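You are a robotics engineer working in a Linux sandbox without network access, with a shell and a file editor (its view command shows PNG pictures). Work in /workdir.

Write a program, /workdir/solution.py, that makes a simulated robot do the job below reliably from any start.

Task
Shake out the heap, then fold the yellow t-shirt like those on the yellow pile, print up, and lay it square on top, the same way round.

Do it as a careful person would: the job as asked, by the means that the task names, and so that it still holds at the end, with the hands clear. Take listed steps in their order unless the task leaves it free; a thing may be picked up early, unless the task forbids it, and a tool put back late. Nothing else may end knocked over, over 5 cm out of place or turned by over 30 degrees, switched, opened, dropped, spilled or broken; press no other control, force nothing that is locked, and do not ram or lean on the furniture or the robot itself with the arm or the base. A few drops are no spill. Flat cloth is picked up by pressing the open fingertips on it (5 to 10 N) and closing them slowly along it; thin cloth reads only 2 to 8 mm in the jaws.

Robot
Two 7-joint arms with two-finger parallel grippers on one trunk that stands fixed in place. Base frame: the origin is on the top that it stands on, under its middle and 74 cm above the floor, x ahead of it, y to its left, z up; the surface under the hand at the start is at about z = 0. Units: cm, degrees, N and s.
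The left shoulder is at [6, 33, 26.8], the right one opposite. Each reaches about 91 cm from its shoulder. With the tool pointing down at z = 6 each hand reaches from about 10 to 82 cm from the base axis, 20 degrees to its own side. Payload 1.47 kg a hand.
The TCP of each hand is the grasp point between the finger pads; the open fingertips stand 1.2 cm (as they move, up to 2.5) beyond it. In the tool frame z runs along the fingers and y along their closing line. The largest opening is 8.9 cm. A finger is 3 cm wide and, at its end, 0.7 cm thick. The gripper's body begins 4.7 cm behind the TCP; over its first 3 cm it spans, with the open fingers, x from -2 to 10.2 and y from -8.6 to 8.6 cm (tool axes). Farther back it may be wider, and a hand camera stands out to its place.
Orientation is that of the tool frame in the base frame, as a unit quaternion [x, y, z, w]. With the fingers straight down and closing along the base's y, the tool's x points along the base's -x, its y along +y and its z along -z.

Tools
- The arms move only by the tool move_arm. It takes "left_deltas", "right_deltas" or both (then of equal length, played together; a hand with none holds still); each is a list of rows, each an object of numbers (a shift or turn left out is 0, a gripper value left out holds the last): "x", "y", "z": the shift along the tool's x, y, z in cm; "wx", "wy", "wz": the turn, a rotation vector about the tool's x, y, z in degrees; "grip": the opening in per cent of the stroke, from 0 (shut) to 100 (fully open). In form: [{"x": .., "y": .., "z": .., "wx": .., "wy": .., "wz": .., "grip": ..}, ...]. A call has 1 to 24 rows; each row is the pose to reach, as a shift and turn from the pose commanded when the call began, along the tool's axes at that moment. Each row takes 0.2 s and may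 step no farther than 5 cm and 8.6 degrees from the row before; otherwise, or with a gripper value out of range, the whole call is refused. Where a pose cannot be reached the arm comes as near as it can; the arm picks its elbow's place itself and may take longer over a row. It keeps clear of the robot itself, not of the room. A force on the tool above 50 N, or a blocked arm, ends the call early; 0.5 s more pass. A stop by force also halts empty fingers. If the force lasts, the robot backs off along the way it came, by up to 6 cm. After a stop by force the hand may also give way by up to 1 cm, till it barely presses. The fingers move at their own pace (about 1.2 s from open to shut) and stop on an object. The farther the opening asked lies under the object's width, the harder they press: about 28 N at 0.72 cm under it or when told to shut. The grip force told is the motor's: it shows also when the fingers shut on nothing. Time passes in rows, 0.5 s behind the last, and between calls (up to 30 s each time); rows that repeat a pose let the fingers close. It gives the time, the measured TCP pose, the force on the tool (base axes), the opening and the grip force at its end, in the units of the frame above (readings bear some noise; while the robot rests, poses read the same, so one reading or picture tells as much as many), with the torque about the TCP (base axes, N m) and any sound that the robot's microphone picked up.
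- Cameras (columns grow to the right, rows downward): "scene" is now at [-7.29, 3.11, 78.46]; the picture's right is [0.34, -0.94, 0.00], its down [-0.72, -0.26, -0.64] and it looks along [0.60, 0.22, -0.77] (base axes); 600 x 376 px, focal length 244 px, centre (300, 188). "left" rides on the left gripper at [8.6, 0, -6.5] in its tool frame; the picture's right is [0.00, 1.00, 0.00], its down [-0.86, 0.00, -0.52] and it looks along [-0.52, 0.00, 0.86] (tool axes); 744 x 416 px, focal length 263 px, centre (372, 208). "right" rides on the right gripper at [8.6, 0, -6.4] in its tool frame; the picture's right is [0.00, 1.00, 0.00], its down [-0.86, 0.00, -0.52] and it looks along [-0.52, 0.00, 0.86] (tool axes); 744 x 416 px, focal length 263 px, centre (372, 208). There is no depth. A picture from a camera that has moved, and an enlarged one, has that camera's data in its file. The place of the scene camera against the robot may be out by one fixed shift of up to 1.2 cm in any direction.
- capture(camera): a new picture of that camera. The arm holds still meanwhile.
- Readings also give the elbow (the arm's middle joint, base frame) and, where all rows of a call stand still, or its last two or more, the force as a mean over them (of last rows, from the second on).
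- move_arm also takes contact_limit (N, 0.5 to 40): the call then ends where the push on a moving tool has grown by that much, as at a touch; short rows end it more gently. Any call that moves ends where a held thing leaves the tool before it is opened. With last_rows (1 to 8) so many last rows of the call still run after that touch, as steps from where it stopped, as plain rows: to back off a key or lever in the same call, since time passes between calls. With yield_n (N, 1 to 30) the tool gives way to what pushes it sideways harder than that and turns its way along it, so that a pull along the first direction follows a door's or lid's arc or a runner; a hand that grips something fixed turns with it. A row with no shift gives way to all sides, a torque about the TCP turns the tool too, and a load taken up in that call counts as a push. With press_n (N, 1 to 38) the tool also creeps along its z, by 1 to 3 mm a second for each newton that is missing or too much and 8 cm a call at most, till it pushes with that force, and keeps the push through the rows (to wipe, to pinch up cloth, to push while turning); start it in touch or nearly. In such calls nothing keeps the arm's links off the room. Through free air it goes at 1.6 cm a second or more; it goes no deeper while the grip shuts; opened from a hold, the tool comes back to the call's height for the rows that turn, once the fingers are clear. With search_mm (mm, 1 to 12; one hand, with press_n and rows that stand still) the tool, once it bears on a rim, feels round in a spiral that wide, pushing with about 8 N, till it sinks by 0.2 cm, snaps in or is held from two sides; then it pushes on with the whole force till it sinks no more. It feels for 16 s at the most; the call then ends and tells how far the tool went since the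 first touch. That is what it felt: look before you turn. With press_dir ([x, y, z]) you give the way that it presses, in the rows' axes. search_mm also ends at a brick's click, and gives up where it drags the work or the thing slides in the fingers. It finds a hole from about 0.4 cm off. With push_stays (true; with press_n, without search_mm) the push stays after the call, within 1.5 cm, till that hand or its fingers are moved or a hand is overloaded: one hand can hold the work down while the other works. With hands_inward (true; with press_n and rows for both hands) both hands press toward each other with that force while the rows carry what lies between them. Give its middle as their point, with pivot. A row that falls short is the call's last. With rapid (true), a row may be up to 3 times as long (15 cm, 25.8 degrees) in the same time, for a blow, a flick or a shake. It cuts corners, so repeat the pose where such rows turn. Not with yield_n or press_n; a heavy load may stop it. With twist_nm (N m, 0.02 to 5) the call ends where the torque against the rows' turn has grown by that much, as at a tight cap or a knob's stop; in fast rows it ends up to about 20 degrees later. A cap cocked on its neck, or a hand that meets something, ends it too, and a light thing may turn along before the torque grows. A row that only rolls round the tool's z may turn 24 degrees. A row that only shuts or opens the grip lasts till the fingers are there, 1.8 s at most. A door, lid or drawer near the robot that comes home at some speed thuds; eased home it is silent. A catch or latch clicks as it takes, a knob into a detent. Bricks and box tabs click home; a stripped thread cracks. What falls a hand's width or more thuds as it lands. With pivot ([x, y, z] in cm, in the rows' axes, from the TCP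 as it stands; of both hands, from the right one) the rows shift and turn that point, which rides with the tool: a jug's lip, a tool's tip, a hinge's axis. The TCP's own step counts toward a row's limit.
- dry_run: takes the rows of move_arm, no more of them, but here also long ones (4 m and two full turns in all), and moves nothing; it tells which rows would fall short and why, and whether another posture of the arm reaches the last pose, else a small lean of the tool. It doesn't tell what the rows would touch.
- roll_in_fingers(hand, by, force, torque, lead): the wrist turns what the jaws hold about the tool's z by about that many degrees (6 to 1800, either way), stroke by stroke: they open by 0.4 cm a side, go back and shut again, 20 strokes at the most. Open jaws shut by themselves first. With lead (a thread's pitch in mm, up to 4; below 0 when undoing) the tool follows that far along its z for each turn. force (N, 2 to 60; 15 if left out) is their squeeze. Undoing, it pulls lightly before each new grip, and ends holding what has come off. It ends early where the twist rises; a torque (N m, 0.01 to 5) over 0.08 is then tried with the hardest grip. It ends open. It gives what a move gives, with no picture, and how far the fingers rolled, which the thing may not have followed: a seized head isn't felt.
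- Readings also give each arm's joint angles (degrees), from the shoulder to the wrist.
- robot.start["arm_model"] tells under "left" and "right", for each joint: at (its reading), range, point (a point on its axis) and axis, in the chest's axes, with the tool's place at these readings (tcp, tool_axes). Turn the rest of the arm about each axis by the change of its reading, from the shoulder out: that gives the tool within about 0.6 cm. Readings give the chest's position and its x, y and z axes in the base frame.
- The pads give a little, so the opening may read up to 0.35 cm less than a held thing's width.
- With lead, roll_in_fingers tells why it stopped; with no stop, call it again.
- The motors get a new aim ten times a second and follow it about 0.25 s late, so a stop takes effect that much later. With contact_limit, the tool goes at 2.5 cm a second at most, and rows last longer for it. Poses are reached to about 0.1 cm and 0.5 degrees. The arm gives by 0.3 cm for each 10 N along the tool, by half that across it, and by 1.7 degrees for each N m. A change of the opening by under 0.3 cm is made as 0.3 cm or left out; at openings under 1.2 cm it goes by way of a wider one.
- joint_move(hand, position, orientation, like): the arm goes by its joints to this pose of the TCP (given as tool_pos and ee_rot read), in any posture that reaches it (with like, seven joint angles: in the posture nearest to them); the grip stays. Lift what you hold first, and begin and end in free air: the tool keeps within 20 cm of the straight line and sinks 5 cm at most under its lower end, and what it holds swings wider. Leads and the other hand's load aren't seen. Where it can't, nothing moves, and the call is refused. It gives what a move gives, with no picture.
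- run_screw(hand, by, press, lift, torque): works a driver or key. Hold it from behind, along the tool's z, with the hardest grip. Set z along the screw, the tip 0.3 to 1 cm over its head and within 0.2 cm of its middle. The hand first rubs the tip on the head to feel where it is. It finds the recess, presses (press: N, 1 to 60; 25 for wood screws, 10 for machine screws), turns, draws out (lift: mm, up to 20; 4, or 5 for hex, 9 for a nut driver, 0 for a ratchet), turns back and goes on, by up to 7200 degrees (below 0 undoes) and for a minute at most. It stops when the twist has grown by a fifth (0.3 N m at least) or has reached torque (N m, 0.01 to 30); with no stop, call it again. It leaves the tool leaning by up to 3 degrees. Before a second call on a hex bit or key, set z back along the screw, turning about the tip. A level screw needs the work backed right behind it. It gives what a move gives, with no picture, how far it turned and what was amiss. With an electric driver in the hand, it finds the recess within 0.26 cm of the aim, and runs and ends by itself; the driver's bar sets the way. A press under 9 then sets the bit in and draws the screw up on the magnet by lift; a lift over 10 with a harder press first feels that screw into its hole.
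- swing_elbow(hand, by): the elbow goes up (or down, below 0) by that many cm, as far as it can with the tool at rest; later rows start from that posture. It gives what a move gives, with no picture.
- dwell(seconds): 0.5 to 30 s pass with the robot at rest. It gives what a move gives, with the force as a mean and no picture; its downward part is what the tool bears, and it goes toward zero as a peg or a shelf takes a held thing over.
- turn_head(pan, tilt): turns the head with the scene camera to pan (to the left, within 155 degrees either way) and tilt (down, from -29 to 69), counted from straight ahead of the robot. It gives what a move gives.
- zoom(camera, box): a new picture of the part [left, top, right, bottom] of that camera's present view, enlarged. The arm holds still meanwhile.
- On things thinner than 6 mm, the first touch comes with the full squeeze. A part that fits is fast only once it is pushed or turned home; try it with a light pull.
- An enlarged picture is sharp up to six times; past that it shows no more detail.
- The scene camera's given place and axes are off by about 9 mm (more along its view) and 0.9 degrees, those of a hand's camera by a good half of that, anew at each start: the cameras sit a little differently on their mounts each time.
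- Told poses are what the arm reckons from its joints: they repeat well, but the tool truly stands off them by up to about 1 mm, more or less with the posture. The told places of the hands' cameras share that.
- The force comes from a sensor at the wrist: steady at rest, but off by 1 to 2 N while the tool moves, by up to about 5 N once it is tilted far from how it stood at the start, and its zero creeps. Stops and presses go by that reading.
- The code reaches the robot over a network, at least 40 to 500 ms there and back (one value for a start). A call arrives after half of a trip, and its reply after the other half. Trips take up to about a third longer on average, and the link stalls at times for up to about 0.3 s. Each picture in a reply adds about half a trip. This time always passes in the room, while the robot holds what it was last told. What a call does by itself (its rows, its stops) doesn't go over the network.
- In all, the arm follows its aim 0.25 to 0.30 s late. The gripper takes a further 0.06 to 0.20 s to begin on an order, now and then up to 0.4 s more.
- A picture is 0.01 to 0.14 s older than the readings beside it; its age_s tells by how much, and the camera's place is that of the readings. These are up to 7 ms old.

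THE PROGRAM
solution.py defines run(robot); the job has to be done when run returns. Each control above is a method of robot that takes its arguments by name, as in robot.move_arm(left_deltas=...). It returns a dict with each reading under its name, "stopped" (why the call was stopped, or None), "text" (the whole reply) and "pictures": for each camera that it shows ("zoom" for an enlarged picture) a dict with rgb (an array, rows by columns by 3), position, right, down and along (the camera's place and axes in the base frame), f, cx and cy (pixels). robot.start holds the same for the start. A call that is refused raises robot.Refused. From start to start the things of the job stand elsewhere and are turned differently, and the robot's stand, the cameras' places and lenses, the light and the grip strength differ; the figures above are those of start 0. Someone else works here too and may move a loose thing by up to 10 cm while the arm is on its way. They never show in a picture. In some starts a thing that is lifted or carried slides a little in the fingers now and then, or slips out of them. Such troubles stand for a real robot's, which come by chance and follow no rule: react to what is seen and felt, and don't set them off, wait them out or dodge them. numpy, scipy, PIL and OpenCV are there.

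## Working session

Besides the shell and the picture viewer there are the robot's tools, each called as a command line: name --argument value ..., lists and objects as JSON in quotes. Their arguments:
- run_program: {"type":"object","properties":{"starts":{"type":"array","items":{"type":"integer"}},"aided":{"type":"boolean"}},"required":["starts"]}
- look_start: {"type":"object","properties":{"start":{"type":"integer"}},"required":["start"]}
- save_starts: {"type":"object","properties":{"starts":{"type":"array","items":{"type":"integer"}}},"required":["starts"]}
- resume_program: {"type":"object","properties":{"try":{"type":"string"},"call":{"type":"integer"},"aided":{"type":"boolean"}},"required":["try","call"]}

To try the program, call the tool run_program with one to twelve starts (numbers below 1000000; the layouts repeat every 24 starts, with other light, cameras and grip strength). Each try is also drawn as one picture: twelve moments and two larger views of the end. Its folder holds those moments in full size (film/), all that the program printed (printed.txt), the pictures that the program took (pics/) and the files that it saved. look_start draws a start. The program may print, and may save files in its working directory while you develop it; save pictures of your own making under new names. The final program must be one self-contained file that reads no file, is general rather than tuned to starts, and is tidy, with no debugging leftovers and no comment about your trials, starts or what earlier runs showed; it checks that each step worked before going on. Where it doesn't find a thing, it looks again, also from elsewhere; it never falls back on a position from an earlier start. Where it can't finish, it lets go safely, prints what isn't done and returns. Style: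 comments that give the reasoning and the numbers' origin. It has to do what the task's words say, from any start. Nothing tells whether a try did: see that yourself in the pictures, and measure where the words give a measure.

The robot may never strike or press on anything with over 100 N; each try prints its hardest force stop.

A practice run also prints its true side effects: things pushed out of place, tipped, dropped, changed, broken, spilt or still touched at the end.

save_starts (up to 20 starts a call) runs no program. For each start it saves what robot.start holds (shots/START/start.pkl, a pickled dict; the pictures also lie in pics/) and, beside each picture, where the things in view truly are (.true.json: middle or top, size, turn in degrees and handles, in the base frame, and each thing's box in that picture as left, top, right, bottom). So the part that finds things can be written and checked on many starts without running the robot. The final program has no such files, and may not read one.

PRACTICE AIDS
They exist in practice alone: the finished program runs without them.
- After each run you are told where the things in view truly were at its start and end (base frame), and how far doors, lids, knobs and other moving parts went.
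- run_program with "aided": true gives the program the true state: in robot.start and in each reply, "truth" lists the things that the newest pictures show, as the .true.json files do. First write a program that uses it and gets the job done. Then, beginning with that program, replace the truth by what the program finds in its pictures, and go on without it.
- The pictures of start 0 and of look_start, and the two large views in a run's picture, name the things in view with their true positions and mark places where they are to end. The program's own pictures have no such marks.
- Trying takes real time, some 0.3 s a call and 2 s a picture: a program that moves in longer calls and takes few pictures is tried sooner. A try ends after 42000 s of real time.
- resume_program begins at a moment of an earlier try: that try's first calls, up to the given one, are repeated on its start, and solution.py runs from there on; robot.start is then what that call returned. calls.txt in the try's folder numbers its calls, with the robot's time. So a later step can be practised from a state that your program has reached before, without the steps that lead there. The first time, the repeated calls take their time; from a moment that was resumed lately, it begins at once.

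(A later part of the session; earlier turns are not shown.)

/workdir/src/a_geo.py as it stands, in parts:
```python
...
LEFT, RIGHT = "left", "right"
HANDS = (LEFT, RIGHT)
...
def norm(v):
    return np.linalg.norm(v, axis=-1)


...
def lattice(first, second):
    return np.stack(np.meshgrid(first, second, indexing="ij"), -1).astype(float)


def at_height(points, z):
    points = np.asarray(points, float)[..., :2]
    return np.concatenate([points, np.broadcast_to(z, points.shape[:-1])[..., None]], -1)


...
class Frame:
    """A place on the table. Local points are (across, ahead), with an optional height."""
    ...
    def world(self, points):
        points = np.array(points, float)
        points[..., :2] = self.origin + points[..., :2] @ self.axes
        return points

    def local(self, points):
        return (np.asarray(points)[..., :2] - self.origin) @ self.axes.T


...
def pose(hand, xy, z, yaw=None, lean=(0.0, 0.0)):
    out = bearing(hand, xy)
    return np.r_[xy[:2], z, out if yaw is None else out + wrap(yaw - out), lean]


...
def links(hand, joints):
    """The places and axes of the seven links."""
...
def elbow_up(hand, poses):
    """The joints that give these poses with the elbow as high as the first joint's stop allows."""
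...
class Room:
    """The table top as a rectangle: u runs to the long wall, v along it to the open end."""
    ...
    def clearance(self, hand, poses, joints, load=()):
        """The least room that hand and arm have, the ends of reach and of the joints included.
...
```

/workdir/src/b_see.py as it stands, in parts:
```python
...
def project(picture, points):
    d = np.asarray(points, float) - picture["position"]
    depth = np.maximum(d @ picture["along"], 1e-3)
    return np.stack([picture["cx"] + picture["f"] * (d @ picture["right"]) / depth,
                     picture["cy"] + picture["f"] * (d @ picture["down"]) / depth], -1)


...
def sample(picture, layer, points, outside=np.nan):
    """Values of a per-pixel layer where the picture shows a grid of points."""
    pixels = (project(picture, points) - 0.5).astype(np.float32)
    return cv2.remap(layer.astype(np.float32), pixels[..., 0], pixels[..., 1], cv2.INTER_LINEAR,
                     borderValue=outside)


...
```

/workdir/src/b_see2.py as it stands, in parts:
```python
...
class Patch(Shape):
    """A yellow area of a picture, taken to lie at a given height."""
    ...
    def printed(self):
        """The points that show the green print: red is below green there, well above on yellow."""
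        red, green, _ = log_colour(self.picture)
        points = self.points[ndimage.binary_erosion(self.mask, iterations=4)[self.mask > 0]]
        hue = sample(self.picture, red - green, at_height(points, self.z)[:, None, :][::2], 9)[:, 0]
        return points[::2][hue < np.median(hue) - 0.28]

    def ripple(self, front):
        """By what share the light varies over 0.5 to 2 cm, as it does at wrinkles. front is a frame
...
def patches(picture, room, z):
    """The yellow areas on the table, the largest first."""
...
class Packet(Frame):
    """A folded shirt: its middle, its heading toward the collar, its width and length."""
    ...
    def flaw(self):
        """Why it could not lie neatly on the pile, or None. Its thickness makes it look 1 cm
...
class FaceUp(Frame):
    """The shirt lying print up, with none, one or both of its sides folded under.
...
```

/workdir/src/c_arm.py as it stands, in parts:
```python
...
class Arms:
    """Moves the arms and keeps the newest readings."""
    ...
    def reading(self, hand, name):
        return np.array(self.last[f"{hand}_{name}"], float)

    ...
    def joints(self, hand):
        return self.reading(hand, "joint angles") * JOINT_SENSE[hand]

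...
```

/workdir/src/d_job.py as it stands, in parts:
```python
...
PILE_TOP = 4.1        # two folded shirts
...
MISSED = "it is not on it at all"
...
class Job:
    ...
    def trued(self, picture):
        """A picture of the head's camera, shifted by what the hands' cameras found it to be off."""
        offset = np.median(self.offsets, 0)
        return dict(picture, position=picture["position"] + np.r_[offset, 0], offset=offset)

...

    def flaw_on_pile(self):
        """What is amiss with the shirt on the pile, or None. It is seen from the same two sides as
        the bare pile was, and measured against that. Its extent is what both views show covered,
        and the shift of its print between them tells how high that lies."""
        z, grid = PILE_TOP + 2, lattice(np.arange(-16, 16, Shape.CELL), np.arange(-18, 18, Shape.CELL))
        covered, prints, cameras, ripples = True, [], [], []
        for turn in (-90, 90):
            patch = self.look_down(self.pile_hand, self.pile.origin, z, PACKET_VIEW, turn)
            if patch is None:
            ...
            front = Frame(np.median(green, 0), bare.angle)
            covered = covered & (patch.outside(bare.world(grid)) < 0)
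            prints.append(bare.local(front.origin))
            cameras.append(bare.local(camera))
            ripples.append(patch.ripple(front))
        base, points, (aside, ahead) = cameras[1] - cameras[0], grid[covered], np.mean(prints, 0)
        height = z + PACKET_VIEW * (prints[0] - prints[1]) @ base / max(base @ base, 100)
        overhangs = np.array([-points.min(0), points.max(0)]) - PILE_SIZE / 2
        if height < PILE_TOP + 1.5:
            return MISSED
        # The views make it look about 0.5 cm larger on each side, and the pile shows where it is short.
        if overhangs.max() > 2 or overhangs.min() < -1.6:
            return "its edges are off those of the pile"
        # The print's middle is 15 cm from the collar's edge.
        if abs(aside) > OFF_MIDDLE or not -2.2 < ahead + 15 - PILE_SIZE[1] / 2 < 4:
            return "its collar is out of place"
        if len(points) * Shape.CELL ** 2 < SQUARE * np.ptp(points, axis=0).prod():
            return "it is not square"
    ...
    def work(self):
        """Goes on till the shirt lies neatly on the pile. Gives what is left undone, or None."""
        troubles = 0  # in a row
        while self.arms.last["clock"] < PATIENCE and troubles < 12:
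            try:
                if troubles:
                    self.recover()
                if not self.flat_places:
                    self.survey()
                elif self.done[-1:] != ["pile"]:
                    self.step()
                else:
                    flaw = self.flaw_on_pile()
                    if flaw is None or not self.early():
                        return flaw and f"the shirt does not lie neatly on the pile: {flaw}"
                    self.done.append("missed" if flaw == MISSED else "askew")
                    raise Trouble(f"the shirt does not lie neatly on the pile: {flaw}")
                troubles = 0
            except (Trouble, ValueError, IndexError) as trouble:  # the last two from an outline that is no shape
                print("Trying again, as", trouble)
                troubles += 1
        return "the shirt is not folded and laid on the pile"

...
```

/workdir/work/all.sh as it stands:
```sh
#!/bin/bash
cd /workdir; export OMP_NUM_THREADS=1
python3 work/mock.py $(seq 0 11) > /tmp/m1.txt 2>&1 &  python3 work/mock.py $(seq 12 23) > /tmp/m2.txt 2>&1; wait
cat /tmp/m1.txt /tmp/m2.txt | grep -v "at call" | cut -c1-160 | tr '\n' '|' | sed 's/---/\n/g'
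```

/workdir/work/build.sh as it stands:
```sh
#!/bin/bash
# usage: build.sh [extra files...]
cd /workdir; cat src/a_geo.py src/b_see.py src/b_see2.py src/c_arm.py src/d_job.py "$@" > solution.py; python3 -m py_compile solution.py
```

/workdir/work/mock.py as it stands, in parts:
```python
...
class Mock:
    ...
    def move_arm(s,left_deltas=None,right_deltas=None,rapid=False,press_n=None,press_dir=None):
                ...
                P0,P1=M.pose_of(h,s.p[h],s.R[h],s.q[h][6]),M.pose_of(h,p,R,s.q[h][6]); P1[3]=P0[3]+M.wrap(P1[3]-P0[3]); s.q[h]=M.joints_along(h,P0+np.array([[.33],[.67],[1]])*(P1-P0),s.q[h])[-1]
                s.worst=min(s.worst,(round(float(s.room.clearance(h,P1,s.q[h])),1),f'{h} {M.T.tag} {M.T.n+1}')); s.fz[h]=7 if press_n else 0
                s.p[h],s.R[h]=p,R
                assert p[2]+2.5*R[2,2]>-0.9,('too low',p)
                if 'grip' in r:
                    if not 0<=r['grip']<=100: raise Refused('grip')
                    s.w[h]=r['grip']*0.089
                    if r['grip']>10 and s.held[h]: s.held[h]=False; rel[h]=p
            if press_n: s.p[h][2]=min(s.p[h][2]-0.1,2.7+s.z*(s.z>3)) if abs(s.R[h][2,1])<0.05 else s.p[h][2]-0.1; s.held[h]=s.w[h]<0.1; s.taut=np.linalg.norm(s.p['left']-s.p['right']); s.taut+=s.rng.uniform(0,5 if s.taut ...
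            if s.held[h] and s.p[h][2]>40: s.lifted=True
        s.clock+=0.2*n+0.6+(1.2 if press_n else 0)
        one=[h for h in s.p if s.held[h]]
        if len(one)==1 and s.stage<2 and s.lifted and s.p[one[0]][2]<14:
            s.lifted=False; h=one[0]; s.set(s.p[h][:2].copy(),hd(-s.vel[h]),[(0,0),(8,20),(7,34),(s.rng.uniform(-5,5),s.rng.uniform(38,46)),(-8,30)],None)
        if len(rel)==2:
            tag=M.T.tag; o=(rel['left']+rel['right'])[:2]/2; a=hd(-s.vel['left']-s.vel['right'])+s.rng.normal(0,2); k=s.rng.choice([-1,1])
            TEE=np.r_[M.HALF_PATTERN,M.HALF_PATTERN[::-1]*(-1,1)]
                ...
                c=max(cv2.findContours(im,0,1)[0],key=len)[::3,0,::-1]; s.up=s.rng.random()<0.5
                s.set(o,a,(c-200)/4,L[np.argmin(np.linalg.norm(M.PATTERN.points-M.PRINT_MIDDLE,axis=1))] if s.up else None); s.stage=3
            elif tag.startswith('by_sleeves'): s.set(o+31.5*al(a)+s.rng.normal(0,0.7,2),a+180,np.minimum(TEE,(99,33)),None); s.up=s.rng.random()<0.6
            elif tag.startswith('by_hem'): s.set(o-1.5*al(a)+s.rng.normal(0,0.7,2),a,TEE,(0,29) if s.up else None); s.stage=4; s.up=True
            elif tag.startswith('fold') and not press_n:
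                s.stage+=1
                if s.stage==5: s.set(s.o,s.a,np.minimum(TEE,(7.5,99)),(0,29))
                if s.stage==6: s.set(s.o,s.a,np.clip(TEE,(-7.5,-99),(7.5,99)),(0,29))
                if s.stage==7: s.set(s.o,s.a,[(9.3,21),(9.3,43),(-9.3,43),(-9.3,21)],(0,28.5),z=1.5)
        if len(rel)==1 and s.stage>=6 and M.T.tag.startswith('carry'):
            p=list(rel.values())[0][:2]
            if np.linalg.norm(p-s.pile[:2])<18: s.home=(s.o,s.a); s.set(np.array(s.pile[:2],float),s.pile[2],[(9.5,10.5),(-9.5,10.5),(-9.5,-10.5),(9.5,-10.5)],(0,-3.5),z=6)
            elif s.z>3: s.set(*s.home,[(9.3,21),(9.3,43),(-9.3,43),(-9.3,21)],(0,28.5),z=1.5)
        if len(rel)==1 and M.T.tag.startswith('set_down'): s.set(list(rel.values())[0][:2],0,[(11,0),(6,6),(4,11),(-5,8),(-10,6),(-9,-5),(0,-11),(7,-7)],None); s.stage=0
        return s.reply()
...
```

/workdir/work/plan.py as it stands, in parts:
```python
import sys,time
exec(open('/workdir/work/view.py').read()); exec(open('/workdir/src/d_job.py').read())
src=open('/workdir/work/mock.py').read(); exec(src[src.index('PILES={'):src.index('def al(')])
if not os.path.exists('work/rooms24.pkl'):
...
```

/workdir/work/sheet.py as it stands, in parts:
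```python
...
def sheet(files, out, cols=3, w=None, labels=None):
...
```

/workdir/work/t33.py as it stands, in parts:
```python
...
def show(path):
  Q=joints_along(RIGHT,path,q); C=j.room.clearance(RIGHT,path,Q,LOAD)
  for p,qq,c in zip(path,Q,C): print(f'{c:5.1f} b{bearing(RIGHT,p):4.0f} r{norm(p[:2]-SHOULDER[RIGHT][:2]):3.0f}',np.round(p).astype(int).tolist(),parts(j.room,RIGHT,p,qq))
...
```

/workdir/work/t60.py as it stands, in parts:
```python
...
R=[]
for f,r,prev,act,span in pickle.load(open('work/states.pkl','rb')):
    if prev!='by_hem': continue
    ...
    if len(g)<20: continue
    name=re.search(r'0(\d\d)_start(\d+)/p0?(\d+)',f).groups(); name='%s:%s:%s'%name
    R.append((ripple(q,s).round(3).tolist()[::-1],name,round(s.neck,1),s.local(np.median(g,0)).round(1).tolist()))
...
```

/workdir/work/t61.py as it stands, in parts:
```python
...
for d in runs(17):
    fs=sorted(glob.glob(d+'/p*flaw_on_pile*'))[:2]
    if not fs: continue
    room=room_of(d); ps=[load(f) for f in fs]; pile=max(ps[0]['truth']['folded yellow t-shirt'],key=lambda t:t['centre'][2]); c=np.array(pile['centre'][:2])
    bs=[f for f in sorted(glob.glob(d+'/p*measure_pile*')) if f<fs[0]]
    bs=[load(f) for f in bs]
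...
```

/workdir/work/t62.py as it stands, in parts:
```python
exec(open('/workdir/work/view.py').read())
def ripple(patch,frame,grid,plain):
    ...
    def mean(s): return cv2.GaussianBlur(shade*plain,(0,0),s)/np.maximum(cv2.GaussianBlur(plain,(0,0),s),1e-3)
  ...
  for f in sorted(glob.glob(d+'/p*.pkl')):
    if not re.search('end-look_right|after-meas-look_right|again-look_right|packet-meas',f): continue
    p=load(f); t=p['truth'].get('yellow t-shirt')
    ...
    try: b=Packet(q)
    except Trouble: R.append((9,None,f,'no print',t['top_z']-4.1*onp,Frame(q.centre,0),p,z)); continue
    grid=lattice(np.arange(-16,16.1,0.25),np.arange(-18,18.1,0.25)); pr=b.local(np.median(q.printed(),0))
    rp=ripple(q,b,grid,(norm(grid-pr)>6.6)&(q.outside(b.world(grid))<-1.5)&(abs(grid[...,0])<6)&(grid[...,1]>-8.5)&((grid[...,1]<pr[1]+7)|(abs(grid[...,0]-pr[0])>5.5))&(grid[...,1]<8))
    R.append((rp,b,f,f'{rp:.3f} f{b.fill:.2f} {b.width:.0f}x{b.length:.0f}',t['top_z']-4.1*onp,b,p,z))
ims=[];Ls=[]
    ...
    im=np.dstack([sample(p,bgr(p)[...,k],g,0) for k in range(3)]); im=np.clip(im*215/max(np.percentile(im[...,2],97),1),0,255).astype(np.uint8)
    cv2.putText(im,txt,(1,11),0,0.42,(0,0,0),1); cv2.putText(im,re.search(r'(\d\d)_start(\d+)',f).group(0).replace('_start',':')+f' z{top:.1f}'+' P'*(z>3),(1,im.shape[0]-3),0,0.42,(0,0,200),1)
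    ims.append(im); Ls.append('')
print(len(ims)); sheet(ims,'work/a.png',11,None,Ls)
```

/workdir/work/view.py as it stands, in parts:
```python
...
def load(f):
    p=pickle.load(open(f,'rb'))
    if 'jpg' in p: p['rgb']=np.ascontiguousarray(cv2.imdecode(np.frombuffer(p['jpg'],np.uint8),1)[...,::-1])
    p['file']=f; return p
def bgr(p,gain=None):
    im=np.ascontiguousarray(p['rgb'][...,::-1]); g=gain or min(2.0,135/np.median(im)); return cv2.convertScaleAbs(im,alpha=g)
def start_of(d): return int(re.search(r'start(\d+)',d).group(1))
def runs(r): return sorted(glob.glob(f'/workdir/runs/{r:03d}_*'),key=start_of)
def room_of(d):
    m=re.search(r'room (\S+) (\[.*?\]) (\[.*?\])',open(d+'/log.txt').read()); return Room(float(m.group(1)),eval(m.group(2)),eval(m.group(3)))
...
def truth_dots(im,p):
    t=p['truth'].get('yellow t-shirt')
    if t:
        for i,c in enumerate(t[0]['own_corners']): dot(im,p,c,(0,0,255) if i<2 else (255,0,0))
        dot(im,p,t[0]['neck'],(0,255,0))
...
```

```bash
cd /workdir; cat > work/t63.py <<'EOF'
exec(open('/workdir/work/view.py').read())
R=[]
for f,r,prev,act,span in pickle.load(open('work/states.pkl','rb')):
    if prev!='by_hem': continue
    p=load(f); q=[q for q in patches(p,Room(*r),0.5) if not q.cut][0]; s=FaceUp(q); g=q.printed()
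    if len(g)<20: continue
    name=re.search(r'0(\d\d)_start(\d+)/p0?(\d+)',f).groups(); name='%s:%s:%s'%name
    rp=q.ripple(Frame(np.median(g,0),s.angle))
    R.append((round(float(rp),3),name,round(float(s.neck),1),bool(s.straight),bool(s.smooth),round(float(s.misfit),2),s,p))
R.sort(key=lambda r:r[0]); ims=[];K=4
for r in R:
    print(r[:6])
    s,p=r[6:]
    g=at_height(s.world(lattice(np.arange(48,-4,-1/K),np.arange(-26,26,1/K))[...,::-1]),0.5)
    im=np.dstack([sample(p,bgr(p)[...,k],g,0) for k in range(3)]); im=np.clip(im*215/max(np.percentile(im[...,2],97),1),0,255).astype(np.uint8)
    cv2.putText(im,f'{r[0]} {r[1]}',(1,11),0,0.42,(0,0,0),1); cv2.putText(im,f'n{r[2]} {"ST" if r[3] else "--"} {"SM" if r[4] else "--"} m{r[5]}',(1,im.shape[0]-3),0,0.42,(0,0,200),1)
    ims.append(im)
sheet(ims,'work/a.png',9,None,['']*len(ims))
EOF
python3 work/t63.py
```

```text
(0.014, '17:59:26', 43.2, True, True, 0.4)
(0.015, '15:23:30', 43.8, True, True, 0.41)
(0.016, '15:9:26', 44.4, True, True, 0.49)
(0.016, '15:11:26', 43.3, True, True, 0.39)
(0.016, '16:20:42', 44.5, True, True, 0.66)
(0.016, '16:22:31', 42.9, True, True, 0.38)
(0.017, '15:14:26', 43.7, True, True, 0.45)
(0.017, '17:54:26', 43.8, True, True, 0.5)
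(0.017, '17:69:27', 43.8, True, True, 0.44)
(0.017, '17:71:36', 43.8, True, True, 0.43)
(0.018, '15:2:42', 44.6, True, True, 0.73)
(0.018, '16:1:22', 43.9, True, True, 0.34)
(0.018, '16:12:26', 44.3, True, True, 0.68)
(0.018, '17:66:30', 43.7, True, True, 0.41)
(0.019, '16:5:40', 44.4, True, True, 0.58)
(0.019, '16:13:26', 43.1, True, True, 0.44)
(0.019, '17:55:26', 43.6, True, True, 0.47)
(0.019, '17:61:26', 44.3, True, True, 0.51)
(0.02, '16:3:26', 43.6, True, True, 0.56)
(0.02, '16:15:32', 44.0, True, True, 0.65)
(0.021, '17:57:26', 43.8, True, True, 0.58)
(0.022, '16:4:34', 44.2, True, True, 0.75)
(0.025, '16:17:26', 43.6, True, True, 0.46)
(0.026, '15:19:34', 40.6, False, False, 0.64)
(0.031, '15:19:30', 39.9, False, False, 0.67)
(0.038, '17:62:26', 45.5, True, False, 0.64)
(0.049, '15:7:26', 44.0, True, False, 0.56)
(0.049, '16:4:26', 40.8, False, False, 0.78)
(0.054, '17:58:34', 42.2, True, False, 0.61)
(0.056, '17:50:30', 41.9, True, False, 0.64)
(0.058, '16:8:51', 44.5, True, False, 0.48)
(0.059, '15:21:26', 42.6, False, False, 0.63)
(0.059, '16:8:30', 41.5, True, False, 0.7)
(0.069, '17:64:45', 43.4, True, False, 0.46)
```

View /workdir/work/a.png

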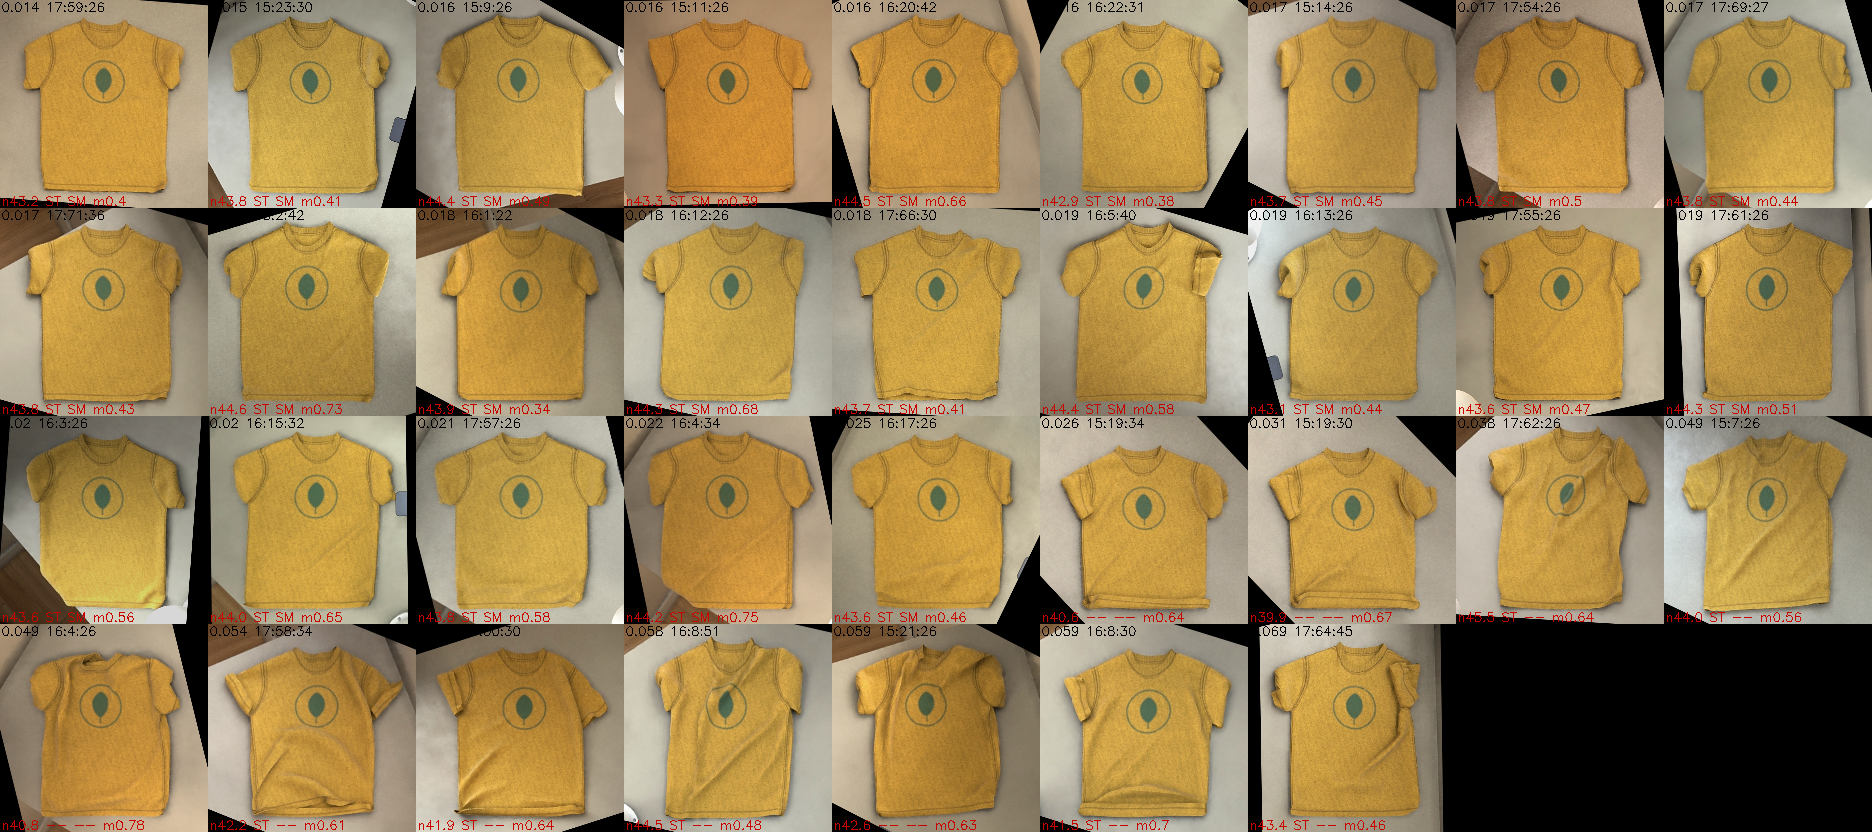

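```bash
cd /workdir; cat > work/t64.py <<'EOF'
exec(open('/workdir/work/view.py').read())
def near(p,room,z,c): return min(patches(p,room,z),key=lambda q:norm(q.centre-c)-q.area/30)
R=[];K=6
for d in runs(16)+runs(17):
  room=room_of(d)
  for f in sorted(glob.glob(d+'/p*.pkl')):
    if not re.search('end-look_right|after-meas-look_right|again-look_right|packet-meas',f): continue
    p=load(f); t=p['truth'].get('yellow t-shirt')
    if not t: continue
    t=t[0]; onp=t['centre'][2]>4.5 and 'after' not in f; z=6.1 if onp else 1.5
    q=near(p,room,z,np.array(t['centre'][:2]))
    if project(p,at_height(q.outline,z))[:,1].max()>p['cy']+0.1*p['f']: continue
    try: b=Packet(q)
    except Trouble: R.append((9,None,f,'no print','',t['top_z']-4.1*onp,Frame(q.centre,0),p,z)); continue
    rp=q.ripple(b.front)
    R.append((rp,b,f,f'{rp:.3f} f{b.fill:.2f} {b.width:.0f}x{b.length:.0f}',str(b.flaw()).replace('it is ','').replace('it ','')[:22],t['top_z']-4.1*onp,b,p,z))
ims=[];Ls=[]
for rp,_,f,txt,fl,top,fr,p,z in sorted(R,key=lambda r:r[0]):
    g=at_height(fr.world(lattice(np.arange(15,-15,-1/K),np.arange(-14,14,1/K))[...,::-1]),z)
    im=np.dstack([sample(p,bgr(p)[...,k],g,0) for k in range(3)]); im=np.clip(im*215/max(np.percentile(im[...,2],97),1),0,255).astype(np.uint8)
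    cv2.putText(im,txt,(1,11),0,0.42,(0,0,0),1); cv2.putText(im,fl,(1,24),0,0.42,(200,0,0),1); cv2.putText(im,re.search(r'(\d\d)_start(\d+)',f).group(0).replace('_start',':')+f' z{top:.1f}'+' P'*(z>3),(1,im.shape[0]-3),0,0.42,(0,0,200),1)
    ims.append(im); Ls.append('')
print(len(ims)); sheet(ims,'work/a.png',11,None,Ls)
EOF
python3 work/t64.py
cat > work/t65.py <<'EOF'
exec(open('/workdir/work/view.py').read()); exec(open('/workdir/src/d_job.py').read())
def near(p,room,z,c): return min(patches(p,room,z),key=lambda q:norm(q.centre-c)-q.area/30)
for d in runs(17):
    fs=sorted(glob.glob(d+'/p*flaw_on_pile*'))[:2]
    if not fs: continue
    room=room_of(d); ps=[load(f) for f in fs]; pile=max(ps[0]['truth']['folded yellow t-shirt'],key=lambda t:t['centre'][2]); c=np.array(pile['centre'][:2])
    bs=[load(f) for f in sorted(glob.glob(d+'/p*measure_pile*')) if f<fs[0]]
    bs=[min(bs,key=lambda b:norm(b['position']-p['position'])) for p in ps]
    out=[]
    for pics in (ps,bs):
        j=Job.__new__(Job); j.pile_views=[Packet(near(b,room,4.1,c)) for b in bs]; j.pile=j.pile_views[0]; j.pile_hand=RIGHT
        it=iter(pics); j.look_down=lambda h,cc,z,H,t: near(next(it),room,z,c)
        loc={}
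        def tr(fr,ev,arg):
            if fr.f_code.co_name=='flaw_on_pile':
                def l(fr,ev,arg):
                    if ev=='return': loc.update(fr.f_locals)
                    return l
                return l
        sys.settrace(tr); r=j.flaw_on_pile(); sys.settrace(None)
        out.append(f"{r} h{loc['height']:.1f} over {loc['overhangs'].round(1).tolist()} print {loc['aside']:.1f},{loc['ahead']:.1f} fill {len(loc['points'])/16/np.ptp(loc['points'],axis=0).prod():.2f} rip {np.mean(loc['ripples']):.3f} base {norm(loc['base']):.0f}")
    print(start_of(d),'top',ps[0]['truth']['yellow t-shirt'][0]['top_z'],out[0]); print('      bare',out[1])
EOF
python3 work/t65.py
```

```text
38
50 top 8.5 None h8.9 over [[-0.9, -0.7], [-0.2, 0.8]] print 0.7,-0.2 fill 0.90 rip 0.046 base 28
      bare it is not on it at all h4.7 over [[-0.9, -1.4], [-1.4, -1.7]] print -0.3,-3.9 fill 0.93 rip 0.015 base 26
55 top 8.9 None h8.7 over [[-0.4, 0.3], [-0.4, -0.4]] print -0.4,-3.5 fill 0.86 rip 0.047 base 27
      bare it is not on it at all h4.6 over [[-1.2, -1.4], [-1.7, -1.9]] print -0.4,-3.8 fill 0.95 rip 0.009 base 26
57 top 8.1 None h8.7 over [[-0.4, -0.9], [0.1, 0.6]] print 1.1,-3.7 fill 0.89 rip 0.033 base 28
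      bare it is not on it at all h4.2 over [[-0.9, -1.4], [-1.4, -1.4]] print -0.3,-3.8 fill 0.92 rip 0.014 base 28
58 top 7.6 None h8.4 over [[-0.4, -0.4], [-0.4, 1.1]] print 1.3,-0.9 fill 0.89 rip 0.034 base 29
      bare it is not on it at all h4.3 over [[-0.9, -1.4], [-1.2, -1.7]] print -0.3,-3.9 fill 0.93 rip 0.018 base 29
59 top 8.1 None h8.5 over [[-1.2, -0.4], [-0.4, -0.9]] print 2.1,-4.1 fill 0.89 rip 0.031 base 28
      bare it is not on it at all h4.2 over [[-1.2, -1.4], [-1.4, -1.9]] print -0.3,-3.9 fill 0.92 rip 0.010 base 27
61 top 7.8 None h7.8 over [[0.1, -0.4], [0.1, 0.3]] print -0.1,-3.8 fill 0.89 rip 0.026 base 27
      bare it is not on it at all h4.6 over [[-0.9, -1.2], [-1.2, -1.7]] print -0.4,-3.9 fill 0.92 rip 0.027 base 26
64 top 8.0 its collar is out of place h8.5 over [[0.1, -0.2], [-0.9, 0.8]] print 2.6,-3.7 fill 0.89 rip 0.034 base 28
      bare it is not on it at all h5.1 over [[-0.7, -1.2], [-0.9, -1.4]] print -0.5,-4.0 fill 0.93 rip 0.025 base 28
66 top 8.7 None h9.7 over [[-0.9, 0.6], [1.3, 1.3]] print 0.8,-1.3 fill 0.87 rip 0.052 base 27
      bare it is not on it at all h5.1 over [[-0.7, -1.2], [-1.2, -1.7]] print -0.3,-4.0 fill 0.94 rip 0.018 base 27
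69 top 7.8 None h9.1 over [[-0.9, -0.7], [0.8, 0.8]] print -0.1,-2.9 fill 0.89 rip 0.029 base 28
      bare it is not on it at all h4.8 over [[-1.2, -1.7], [-1.4, -1.7]] print -0.4,-3.8 fill 0.93 rip 0.014 base 28
71 top 8.7 its edges are off those of the pile h9.7 over [[0.6, 0.1], [-0.2, -1.7]] print -0.8,-7.1 fill 0.86 rip 0.083 base 28
      bare it is not on it at all h4.3 over [[-1.2, -1.7], [-1.4, -1.7]] print -0.2,-3.9 fill 0.93 rip 0.015 base 27
```

View /workdir/work/a.png

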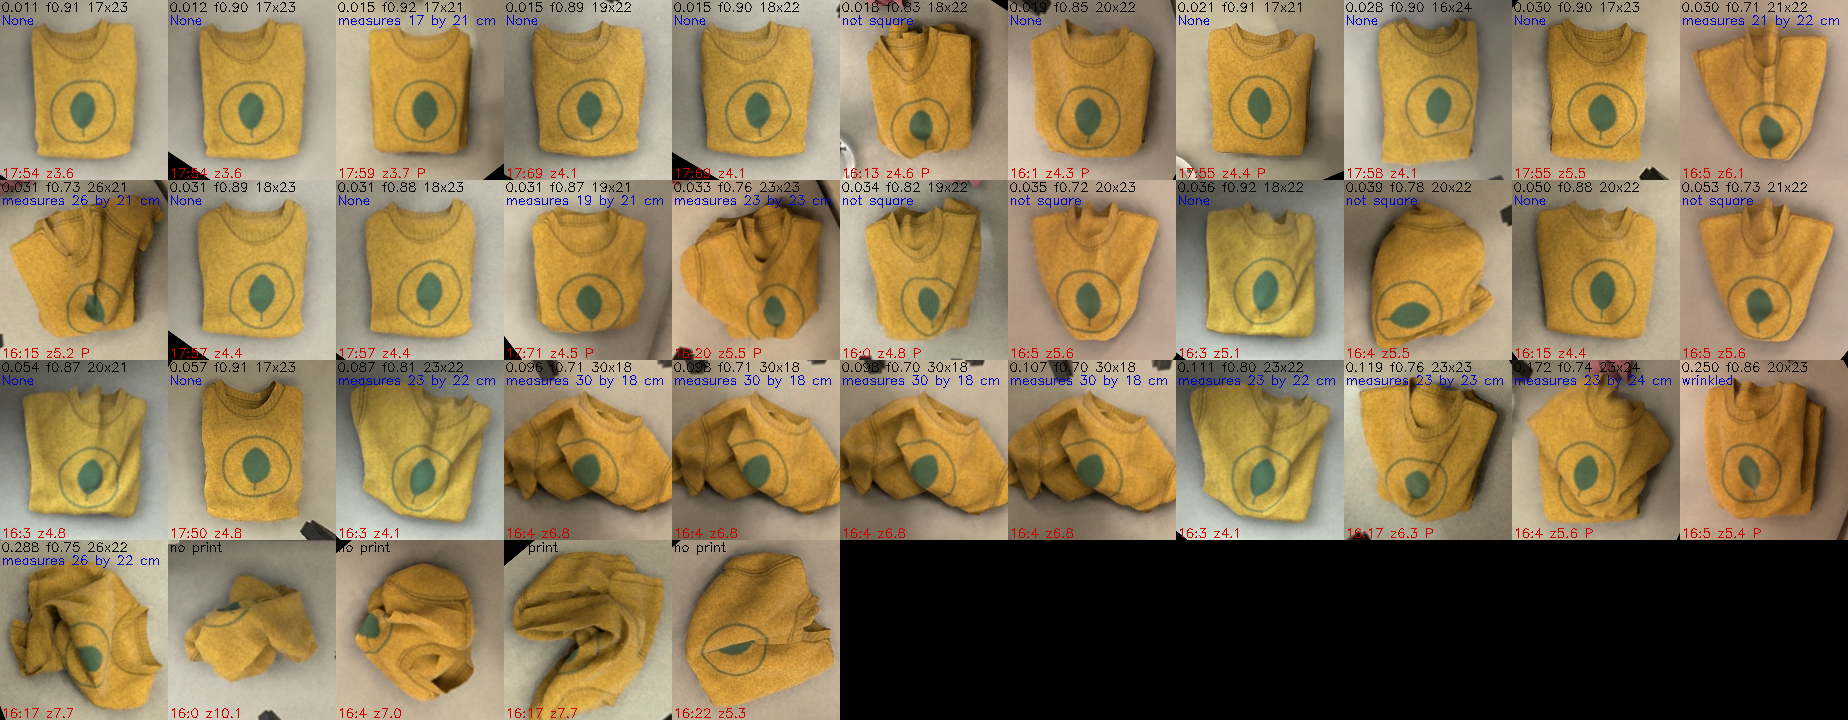

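```bash
cd /workdir; python3 - <<'EOF'
import re
s=open('src/d_job.py').read()
s=s.replace("""        if height < PILE_TOP + 1.5:
            return MISSED""","""        if height < PILE_TOP + 2.3:  # a loosely folded shirt adds about 4 cm
            return MISSED""")
open('src/d_job.py','w').write(s)
m=open('work/mock.py').read()
m=m.replace("[(9.3,21),(9.3,43),(-9.3,43),(-9.3,21)]","[(8.8,18.5),(8.8,42),(-8.8,42),(-8.8,18.5)]").replace("(0,28.5),z=1.5","(0,27),z=1.5")
m=m.replace("[(9.5,10.5),(-9.5,10.5),(-9.5,-10.5),(9.5,-10.5)],(0,-3.5),z=6)","[(9.3,11.3),(-9.3,11.3),(-9.3,-11.3),(9.3,-11.3)],(0 if s.rng.random()<0.8 else 3,-3.5),z=7.6)")
m=m.replace("[(9.5,10.5),(-9.5,10.5),(-9.5,-10.5),(9.5,-10.5)]","[(9,11),(-9,11),(-9,-11),(9,-11)]")
m=m.replace("2.7+s.z*(s.z>3)","2.7+min(s.z,5.5)*(s.z>3)")
open('work/mock.py','w').write(m)
EOF
cat > src/y18.py <<'EOF'


# ================================================================ passive log (not part of the final program)
import pickle, time, traceback, sys
HEAPS = [(51.2,29.5),(43.6,-3.6),(51.6,27.2),(43.6,5.2),(48.1,-4.7),(45.8,15.9),(46.5,0.1),(47.3,28.1),(47.4,11.3),(48.8,0.5),(46.3,-3.6),(52.1,34.9),
         (44.3,8.7),(37.4,29.2),(47.9,12.3),(43.1,-6.6),(38.4,22.8),(41.3,20.7),(47.0,16.0),(45.9,18.8),(39.7,24.8),(44.4,-4.0),(47.5,19.0),(37.8,2.5)]  # for the mock only
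CAP_HOURS = 5.4
class T:
    n = 0; k = 0; t0 = time.time(); tag = ''; needs = []
def log(*a):
    with open('log.txt', 'a') as f: print(*[np.round(x, 1).tolist() if isinstance(x, (np.ndarray, float, np.floating)) else x for x in a], file=f)
_call = Arms.call
def call(self, control, **a):
    try: r = _call(self, control, **a)
    except Exception as e:
        log('REFUSED', control, repr(e)[:300]); raise
    T.n += 1; L = self.last
    if control in ('capture', 'zoom'):
        name = a['camera'] if control == 'capture' else 'zoom'
        p = dict(r['pictures'][name]); T.k += 1
        p['jpg'] = cv2.imencode('.jpg', p.pop('rgb')[..., ::-1], [1, 96, cv2.IMWRITE_JPEG_SAMPLING_FACTOR, cv2.IMWRITE_JPEG_SAMPLING_FACTOR_444])[1].tobytes()
        p.update(truth={}, call=T.n, reading={k: v for k, v in L.items() if k not in ('pictures', 'text', 'truth', 'arm_model')})
        pickle.dump(p, open(f'p{T.k:03d}_{T.tag}_{name}.pkl', 'wb'))
        log(f'[{T.n}] pic {T.k} {name}')
    else:
        out = [f"[{T.n} t={L['clock']} r={time.time()-T.t0:.0f}] {control[:4]}", {k: (np.round(v).astype(int).tolist() if k == 'like' else v) for k, v in a.items() if 'deltas' not in k and k not in ('position', 'orientation', 'hand')} or '']
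        for h in HANDS:
            if h + '_deltas' in a or a.get('hand') == h:
                p = self.pose(h); e = links(h, elbow_up(h, p))[0][3]
                out += [h[0].upper(), len(a.get(h + '_deltas', [])), p, 'w', str(L[h + '_gripper_width']), 'F', L[h + '_force'], 'el', int(norm(self.reading(h, 'elbow') - e)), 'c', float(self.room.clearance(h, p, self.joints(h))), 'j', np.round(self.reading(h, 'joint angles')).astype(int)]
        log(*out, 'STOPPED ' + str(r['stopped']) if r.get('stopped') else '')
    return r
Arms.call = call
def traced(cls, name, show=None):
    f = getattr(cls, name)
    def g(self, *a, **k):
        old, T.tag = T.tag, (name if name not in ('look', 'take', 'look_down', 'measure_packet', 'trail', 'spread', 'hover', 'best_carry', 'joint_plan') else T.tag + '-' + name[:4]); log('>>', name)
        try: r = f(self, *a, **k)
        except Trouble as e:
            log('<< TROUBLE', name, e); raise
        except Exception:
            log('<< ERROR', name, traceback.format_exc()); raise
        finally: T.tag = old
        if show: log('<<', name, *show(self, r))
        return r
    setattr(cls, name, g)
_need, _realign, _foldable, _step, _ripple = need, realign, Job.foldable, Job.step, Patch.ripple
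def need(c):
    if c < 2: log('   need', float(c))
    T.needs.append(round(float(c), 1)); _need(c)
def realign(patch, picture, point, near):
    r = _realign(patch, picture, point, near); log('   realign', point, r[0], round(float(r[1]), 3)); return r
def foldable(self, s):
    r = _foldable(self, s)
    log('   FACE', s.origin, float(s.angle), 'mis', str(round(s.misfit, 2)), 'open', s.open_sides, 'neck', s.neck, 'straight', s.straight, 'smooth', s.smooth, r, self.done)
    return r
def ripple(self, front):
    r = _ripple(self, front); log('   ripple', str(round(float(r), 3))); return r
class OutOfTime(Exception): pass
def step(self):
    if time.time() - T.t0 > 3600 * (CAP_HOURS + 0.6 * ('side' in self.done and 'pile' not in self.done)): raise OutOfTime
    return _step(self)
Job.foldable, Job.step, Patch.ripple = foldable, step, ripple
for n in ('look', 'take', 'shake_out', 'trail', 'spread', 'fold_side', 'fold_across', 'carry', 'smooth', 'stack', 'recover', 'look_down', 'by_hem', 'by_sleeves', 'by_diagonal', 'fetch', 'set_down'): traced(Job, n)
traced(Job, 'survey', lambda j, r: ['\nroom', j.room.angle, j.room.low, j.room.high, '\nplaces', [(round(float(w), 1), int(f.angle), f.world((0, 21)).round().tolist()) for w, f in j.flat_places]])
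traced(Job, 'measure_pile', lambda j, r: [j.pile.origin, float(j.pile.angle)])
traced(Job, 'flaw_on_pile', lambda j, r: [r])
traced(Job, 'best_carry', lambda j, r: [r[LEFT][[0, -1]], r[RIGHT][[0, -1]]])
traced(Job, 'measure_packet', lambda j, p: [p.origin, float(p.angle), p.width, p.length, str(round(p.fill, 3)), 'print', p.local(p.front.origin)])
traced(Arms, 'joint_plan', lambda j, r: [float(r[0]), len(r[1])])
_run = run
def run(robot):
    try: _run(robot)
    except OutOfTime: print('Not done: the practice run was cut short.')
    log('NEEDS', sorted(T.needs)[:6])
EOF
work/build.sh src/y18.py && time python3 work/mock.py 0
```

```text
--- 0
10 s: shaking out
98 s: sleeves
121 s: hem
143 s: side
161 s: side
184 s: across
203 s: carry
225 s: pile
Done: the shirt is folded and lies on the pile.
   clock 259 cpu 29 swings 10 dev 10.7 worst (0.5, 'right carry 153')
real	0m29.734s
user	0m37.765s
sys	0m0.842s
```

```bash
cd /workdir; time work/all.sh | sed 's/ s: /:/g; s/Done: the shirt is folded and lies on the pile./DONE/; s/Trying again, as/!!/g'
```

```text
Still running in the background as job /tmp/bash_jobs.1000/a6a663d02276 (pid 14405).
```

```bash
cat /tmp/bash_jobs.1000/a6a663d02276/stdout | cut -c1-700
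```

```text
 0|10:shaking out|98:sleeves|121:hem|143:side|161:side|184:across|203:carry|225:pile|DONE|   clock 259 cpu 30 swings 10 dev 10.7 worst (0.5, 'right carry 153')|
 1|17:shaking out|85:sleeves|117:hem|139:hem|164:side|181:side|207:across|236:carry|261:pile|DONE|   clock 303 cpu 37 swings 36 dev 11.3 worst (0.6, 'right by_hem-spre 112')|
 2|10:shaking out|80:sleeves|102:hem|124:side|150:side|175:across|192:carry|211:pile|!! the shirt does not lie neatly on the pile: its collar is out of place|278:shaking out|344:sleeves|366:hem|396:side|415:side|438:across|454:carry|472:pile|DONE|   clock 511 cpu 48 swings 30 dev 13.6 worst (0.7, 'left by_sleeves-spre 242')|
 3|15:shaking out|86:sleeves|113:hem|135:side|152:side|180:across|199:carry|!! the pinch has not taken all of the packet's layers|218:carry|235:pile|DONE|   clock 276 cpu 34 swings 33 dev 11.5 worst (0.5, 'right fold_across 128')|
 4|17:shaking out|110:sleeves|133:hem|156:side|172:side|199:across|241:carry|261:pile|DONE|   clock 303 cpu 37 swings 36 dev 8.9 worst (0.6, 'right by_sleeves-spre 90')|
 5|10:shaking out|82:sleeves|105:hem|127:hem|150:side|168:side|192:across|212:carry|!! the pinch has not taken all of the packet's layers|228:carry|245:pile|DONE|   clock 279 cpu 30 swings 10 dev 7.0 worst (1.5, 'left by_sleeves-spre 72')|
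 6|17:shaking out|84:sleeves|116:hem|138:hem|163:side|180:side|204:across|222:carry|246:pile|DONE|   clock 285 cpu 33 swings 29 dev 11.8 worst (0.5, 'right by_hem-take 100')|
 7|10:shaking out|100:sleeves|128:hem|157:side|175:side|198:across|219:carry|!! the pinch has not taken all of the packet's layers|236:carry|253:pile|DONE|   clock 286 cpu 31 swings 18 dev 10.1 worst (1.5, 'left by_hem-take 96')|
 8|16:shaking out|83:sleeves|107:hem|130:hem|154:side|172:side|208:across|226:carry|248:pile|DONE|   clock 290 cpu 39 swings 34 dev 11.5 worst (0.7, 'right jm 167')|
 9|16:shaking out|89:sleeves|!! there is no room for the arms there|116:shaking out|202:sleeves|224:hem|246:hem|269:side|287:side|316:across|346:carry|!! the pinch has not taken all of the packet's layers|363:carry|381:pile|DONE|   clock 419 cpu 40 swings 31 dev 14.2 worst (1.5, 'right shake_out-spre 131')|
 10|22:shaking out|88:sleeves|115:hem|137:side|164:side|190:across|212:carry|!! the pinch has not taken all of the packet's layers|230:carry|247:pile|DONE|   clock 301 cpu 33 swings 56 dev 12.7 worst (0.3, 'right jm 2')|
 11|10:shaking out|99:sleeves|122:hem|144:hem|166:side|191:side|214:across|230:carry|250:pile|DONE|   clock 288 cpu 28 swings 16 dev 10.4 worst (1.5, 'right carry 164')|
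 12|17:shaking out|79:sleeves|106:hem|130:side|157:side|190:across|208:carry|228:pile|!! the shirt does not lie neatly on the pile: its collar is out of place|300:shaking out|362:sleeves|395:hem|418:hem|442:side|458:side|491:across|512:carry|!! the pinch has not taken all of the packet's layers|528:carry|549:pile|DONE|   clock 589 cpu 73 swings 79 dev 13.0 worst (-0.7, 'right by_sleeves-spre 265')|
 13|10:shaking out|77:sleeves|102:hem|132:hem|!! there is no room for the arms there|157:shaking out|222:sleeves|248:hem|283:side|299:shaking out|350:sleeves|383:hem|412:sleeves|441:hem|466:hem|!! there is no room for the arms there|493:shaking out|560:sleeves|582:hem|610:hem|641:side|664:side|684:across|703:carry|726:pile|!! the shirt does not lie neatly on the pile: its collar is out of place|793:shaking out|881:sleeves|909:hem|938:side|954:side|982:across|1002:carry|1021:pile|DONE|   clock 1060 cpu 118 swings 110 dev 13.6 worst (-0.9, 'left by_hem-spre 282')|
 14|18:shaking out|87:sleeves|110:hem|132:side|151:side|180:across|198:carry|218:pile|DONE|   clock 257 cpu 32 swings 26 dev 8.8 worst (0.4, 'right by_hem-spre 87')|
 15|16:shaking out|88:sleeves|111:hem|133:side|160:side|195:across|227:carry|249:pile|DONE|   clock 288 cpu 32 swings 41 dev 12.9 worst (0.0, 'right shake_out-take 47')|
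 16|12:shaking out|75:sleeves|109:hem|132:hem|156:side|173:side|196:across|214:carry|232:pile|DONE|   clock 271 cpu 33 swings 21 dev 10.3 worst (0.3, 'right by_hem-spre 101')|
 17|11:shaking out|100:sleeves|123:hem|152:hem|184:side|208:side|231:across|252:carry|271:pile|DONE|   clock 305 cpu 36 swings 26 dev 13.3 worst (0.2, 'left by_hem-take 90')|
 18|10:shaking out|99:sleeves|130:hem|151:side|168:side|189:across|205:carry|224:pile|!! the shirt does not lie neatly on the pile: its collar is out of place|282:shaking out|347:sleeves|379:hem|401:hem|424:side|442:side|466:across|495:carry|!! the pinch has not taken all of the packet's layers|514:carry|531:pile|!! the shirt does not lie neatly on the pile: its collar is out of place|586:shaking out|653:sleeves|676:hem|699:side|717:side|741:across|761:carry|780:pile|DONE|   clock 815 cpu 67 swings 30 dev 10.0 worst (1.4, 'left by_hem-spre 100')|
 19|10:shaking out|78:sleeves|102:hem|125:hem|148:side|175:side|197:across|214:carry|233:pile|DONE|   clock 267 cpu 27 swings 11 dev 13.1 worst (0.6, 'left by_hem-take 94')|
 20|10:shaking out|75:sleeves|98:hem|119:hem|142:side|161:side|187:across|216:carry|235:pile|!! the shirt does not lie neatly on the pile: its collar is out of place|299:shaking out|364:sleeves|390:hem|421:hem|444:side|471:side|501:across|521:carry|542:pile|DONE|   clock 575 cpu 51 swings 43 dev 14.4 worst (-0.2, 'left by_sleeves-spre 251')|
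 21|16:shaking out|83:sleeves|113:hem|152:hem|179:side|196:side|234:across|266:carry|286:pile|DONE|   clock 326 cpu 39 swings 60 dev 11.5 worst (-1.4, 'right by_sleeves-spre 74')|
 22|10:shaking out|77:sleeves|105:hem|136:side|154:side|177:across|194:carry|213:pile|!! the shirt does not lie neatly on the pile: its collar is out of place|271:shaking out|336:sleeves|359:hem|382:hem|405:side|423:side|451:across|468:carry|!! the pinch has not taken all of the packet's layers|486:carry|502:pile|DONE|   clock 535 cpu 45 swings 18 dev 11.5 worst (0.9, 'right by_sleeves-spre 231')|
 23|17:shaking out|103:sleeves|125:hem|!! there is no room for the arms there|152:shaking out|!! there is no room for the arms there|228:shaking out|291:sleeves|323:hem|345:side|371:side|395:across|414:carry|434:pile|!! the shirt does not lie neatly on the pile: its collar is out of place|505:shaking out|571:sleeves|601:hem|623:side|640:side|664:across|683:carry|703:pile|DONE|   clock 741 cpu 61 swings 69 dev 12.2 worst (-0.4, 'right shake_out-spre 142')|
```

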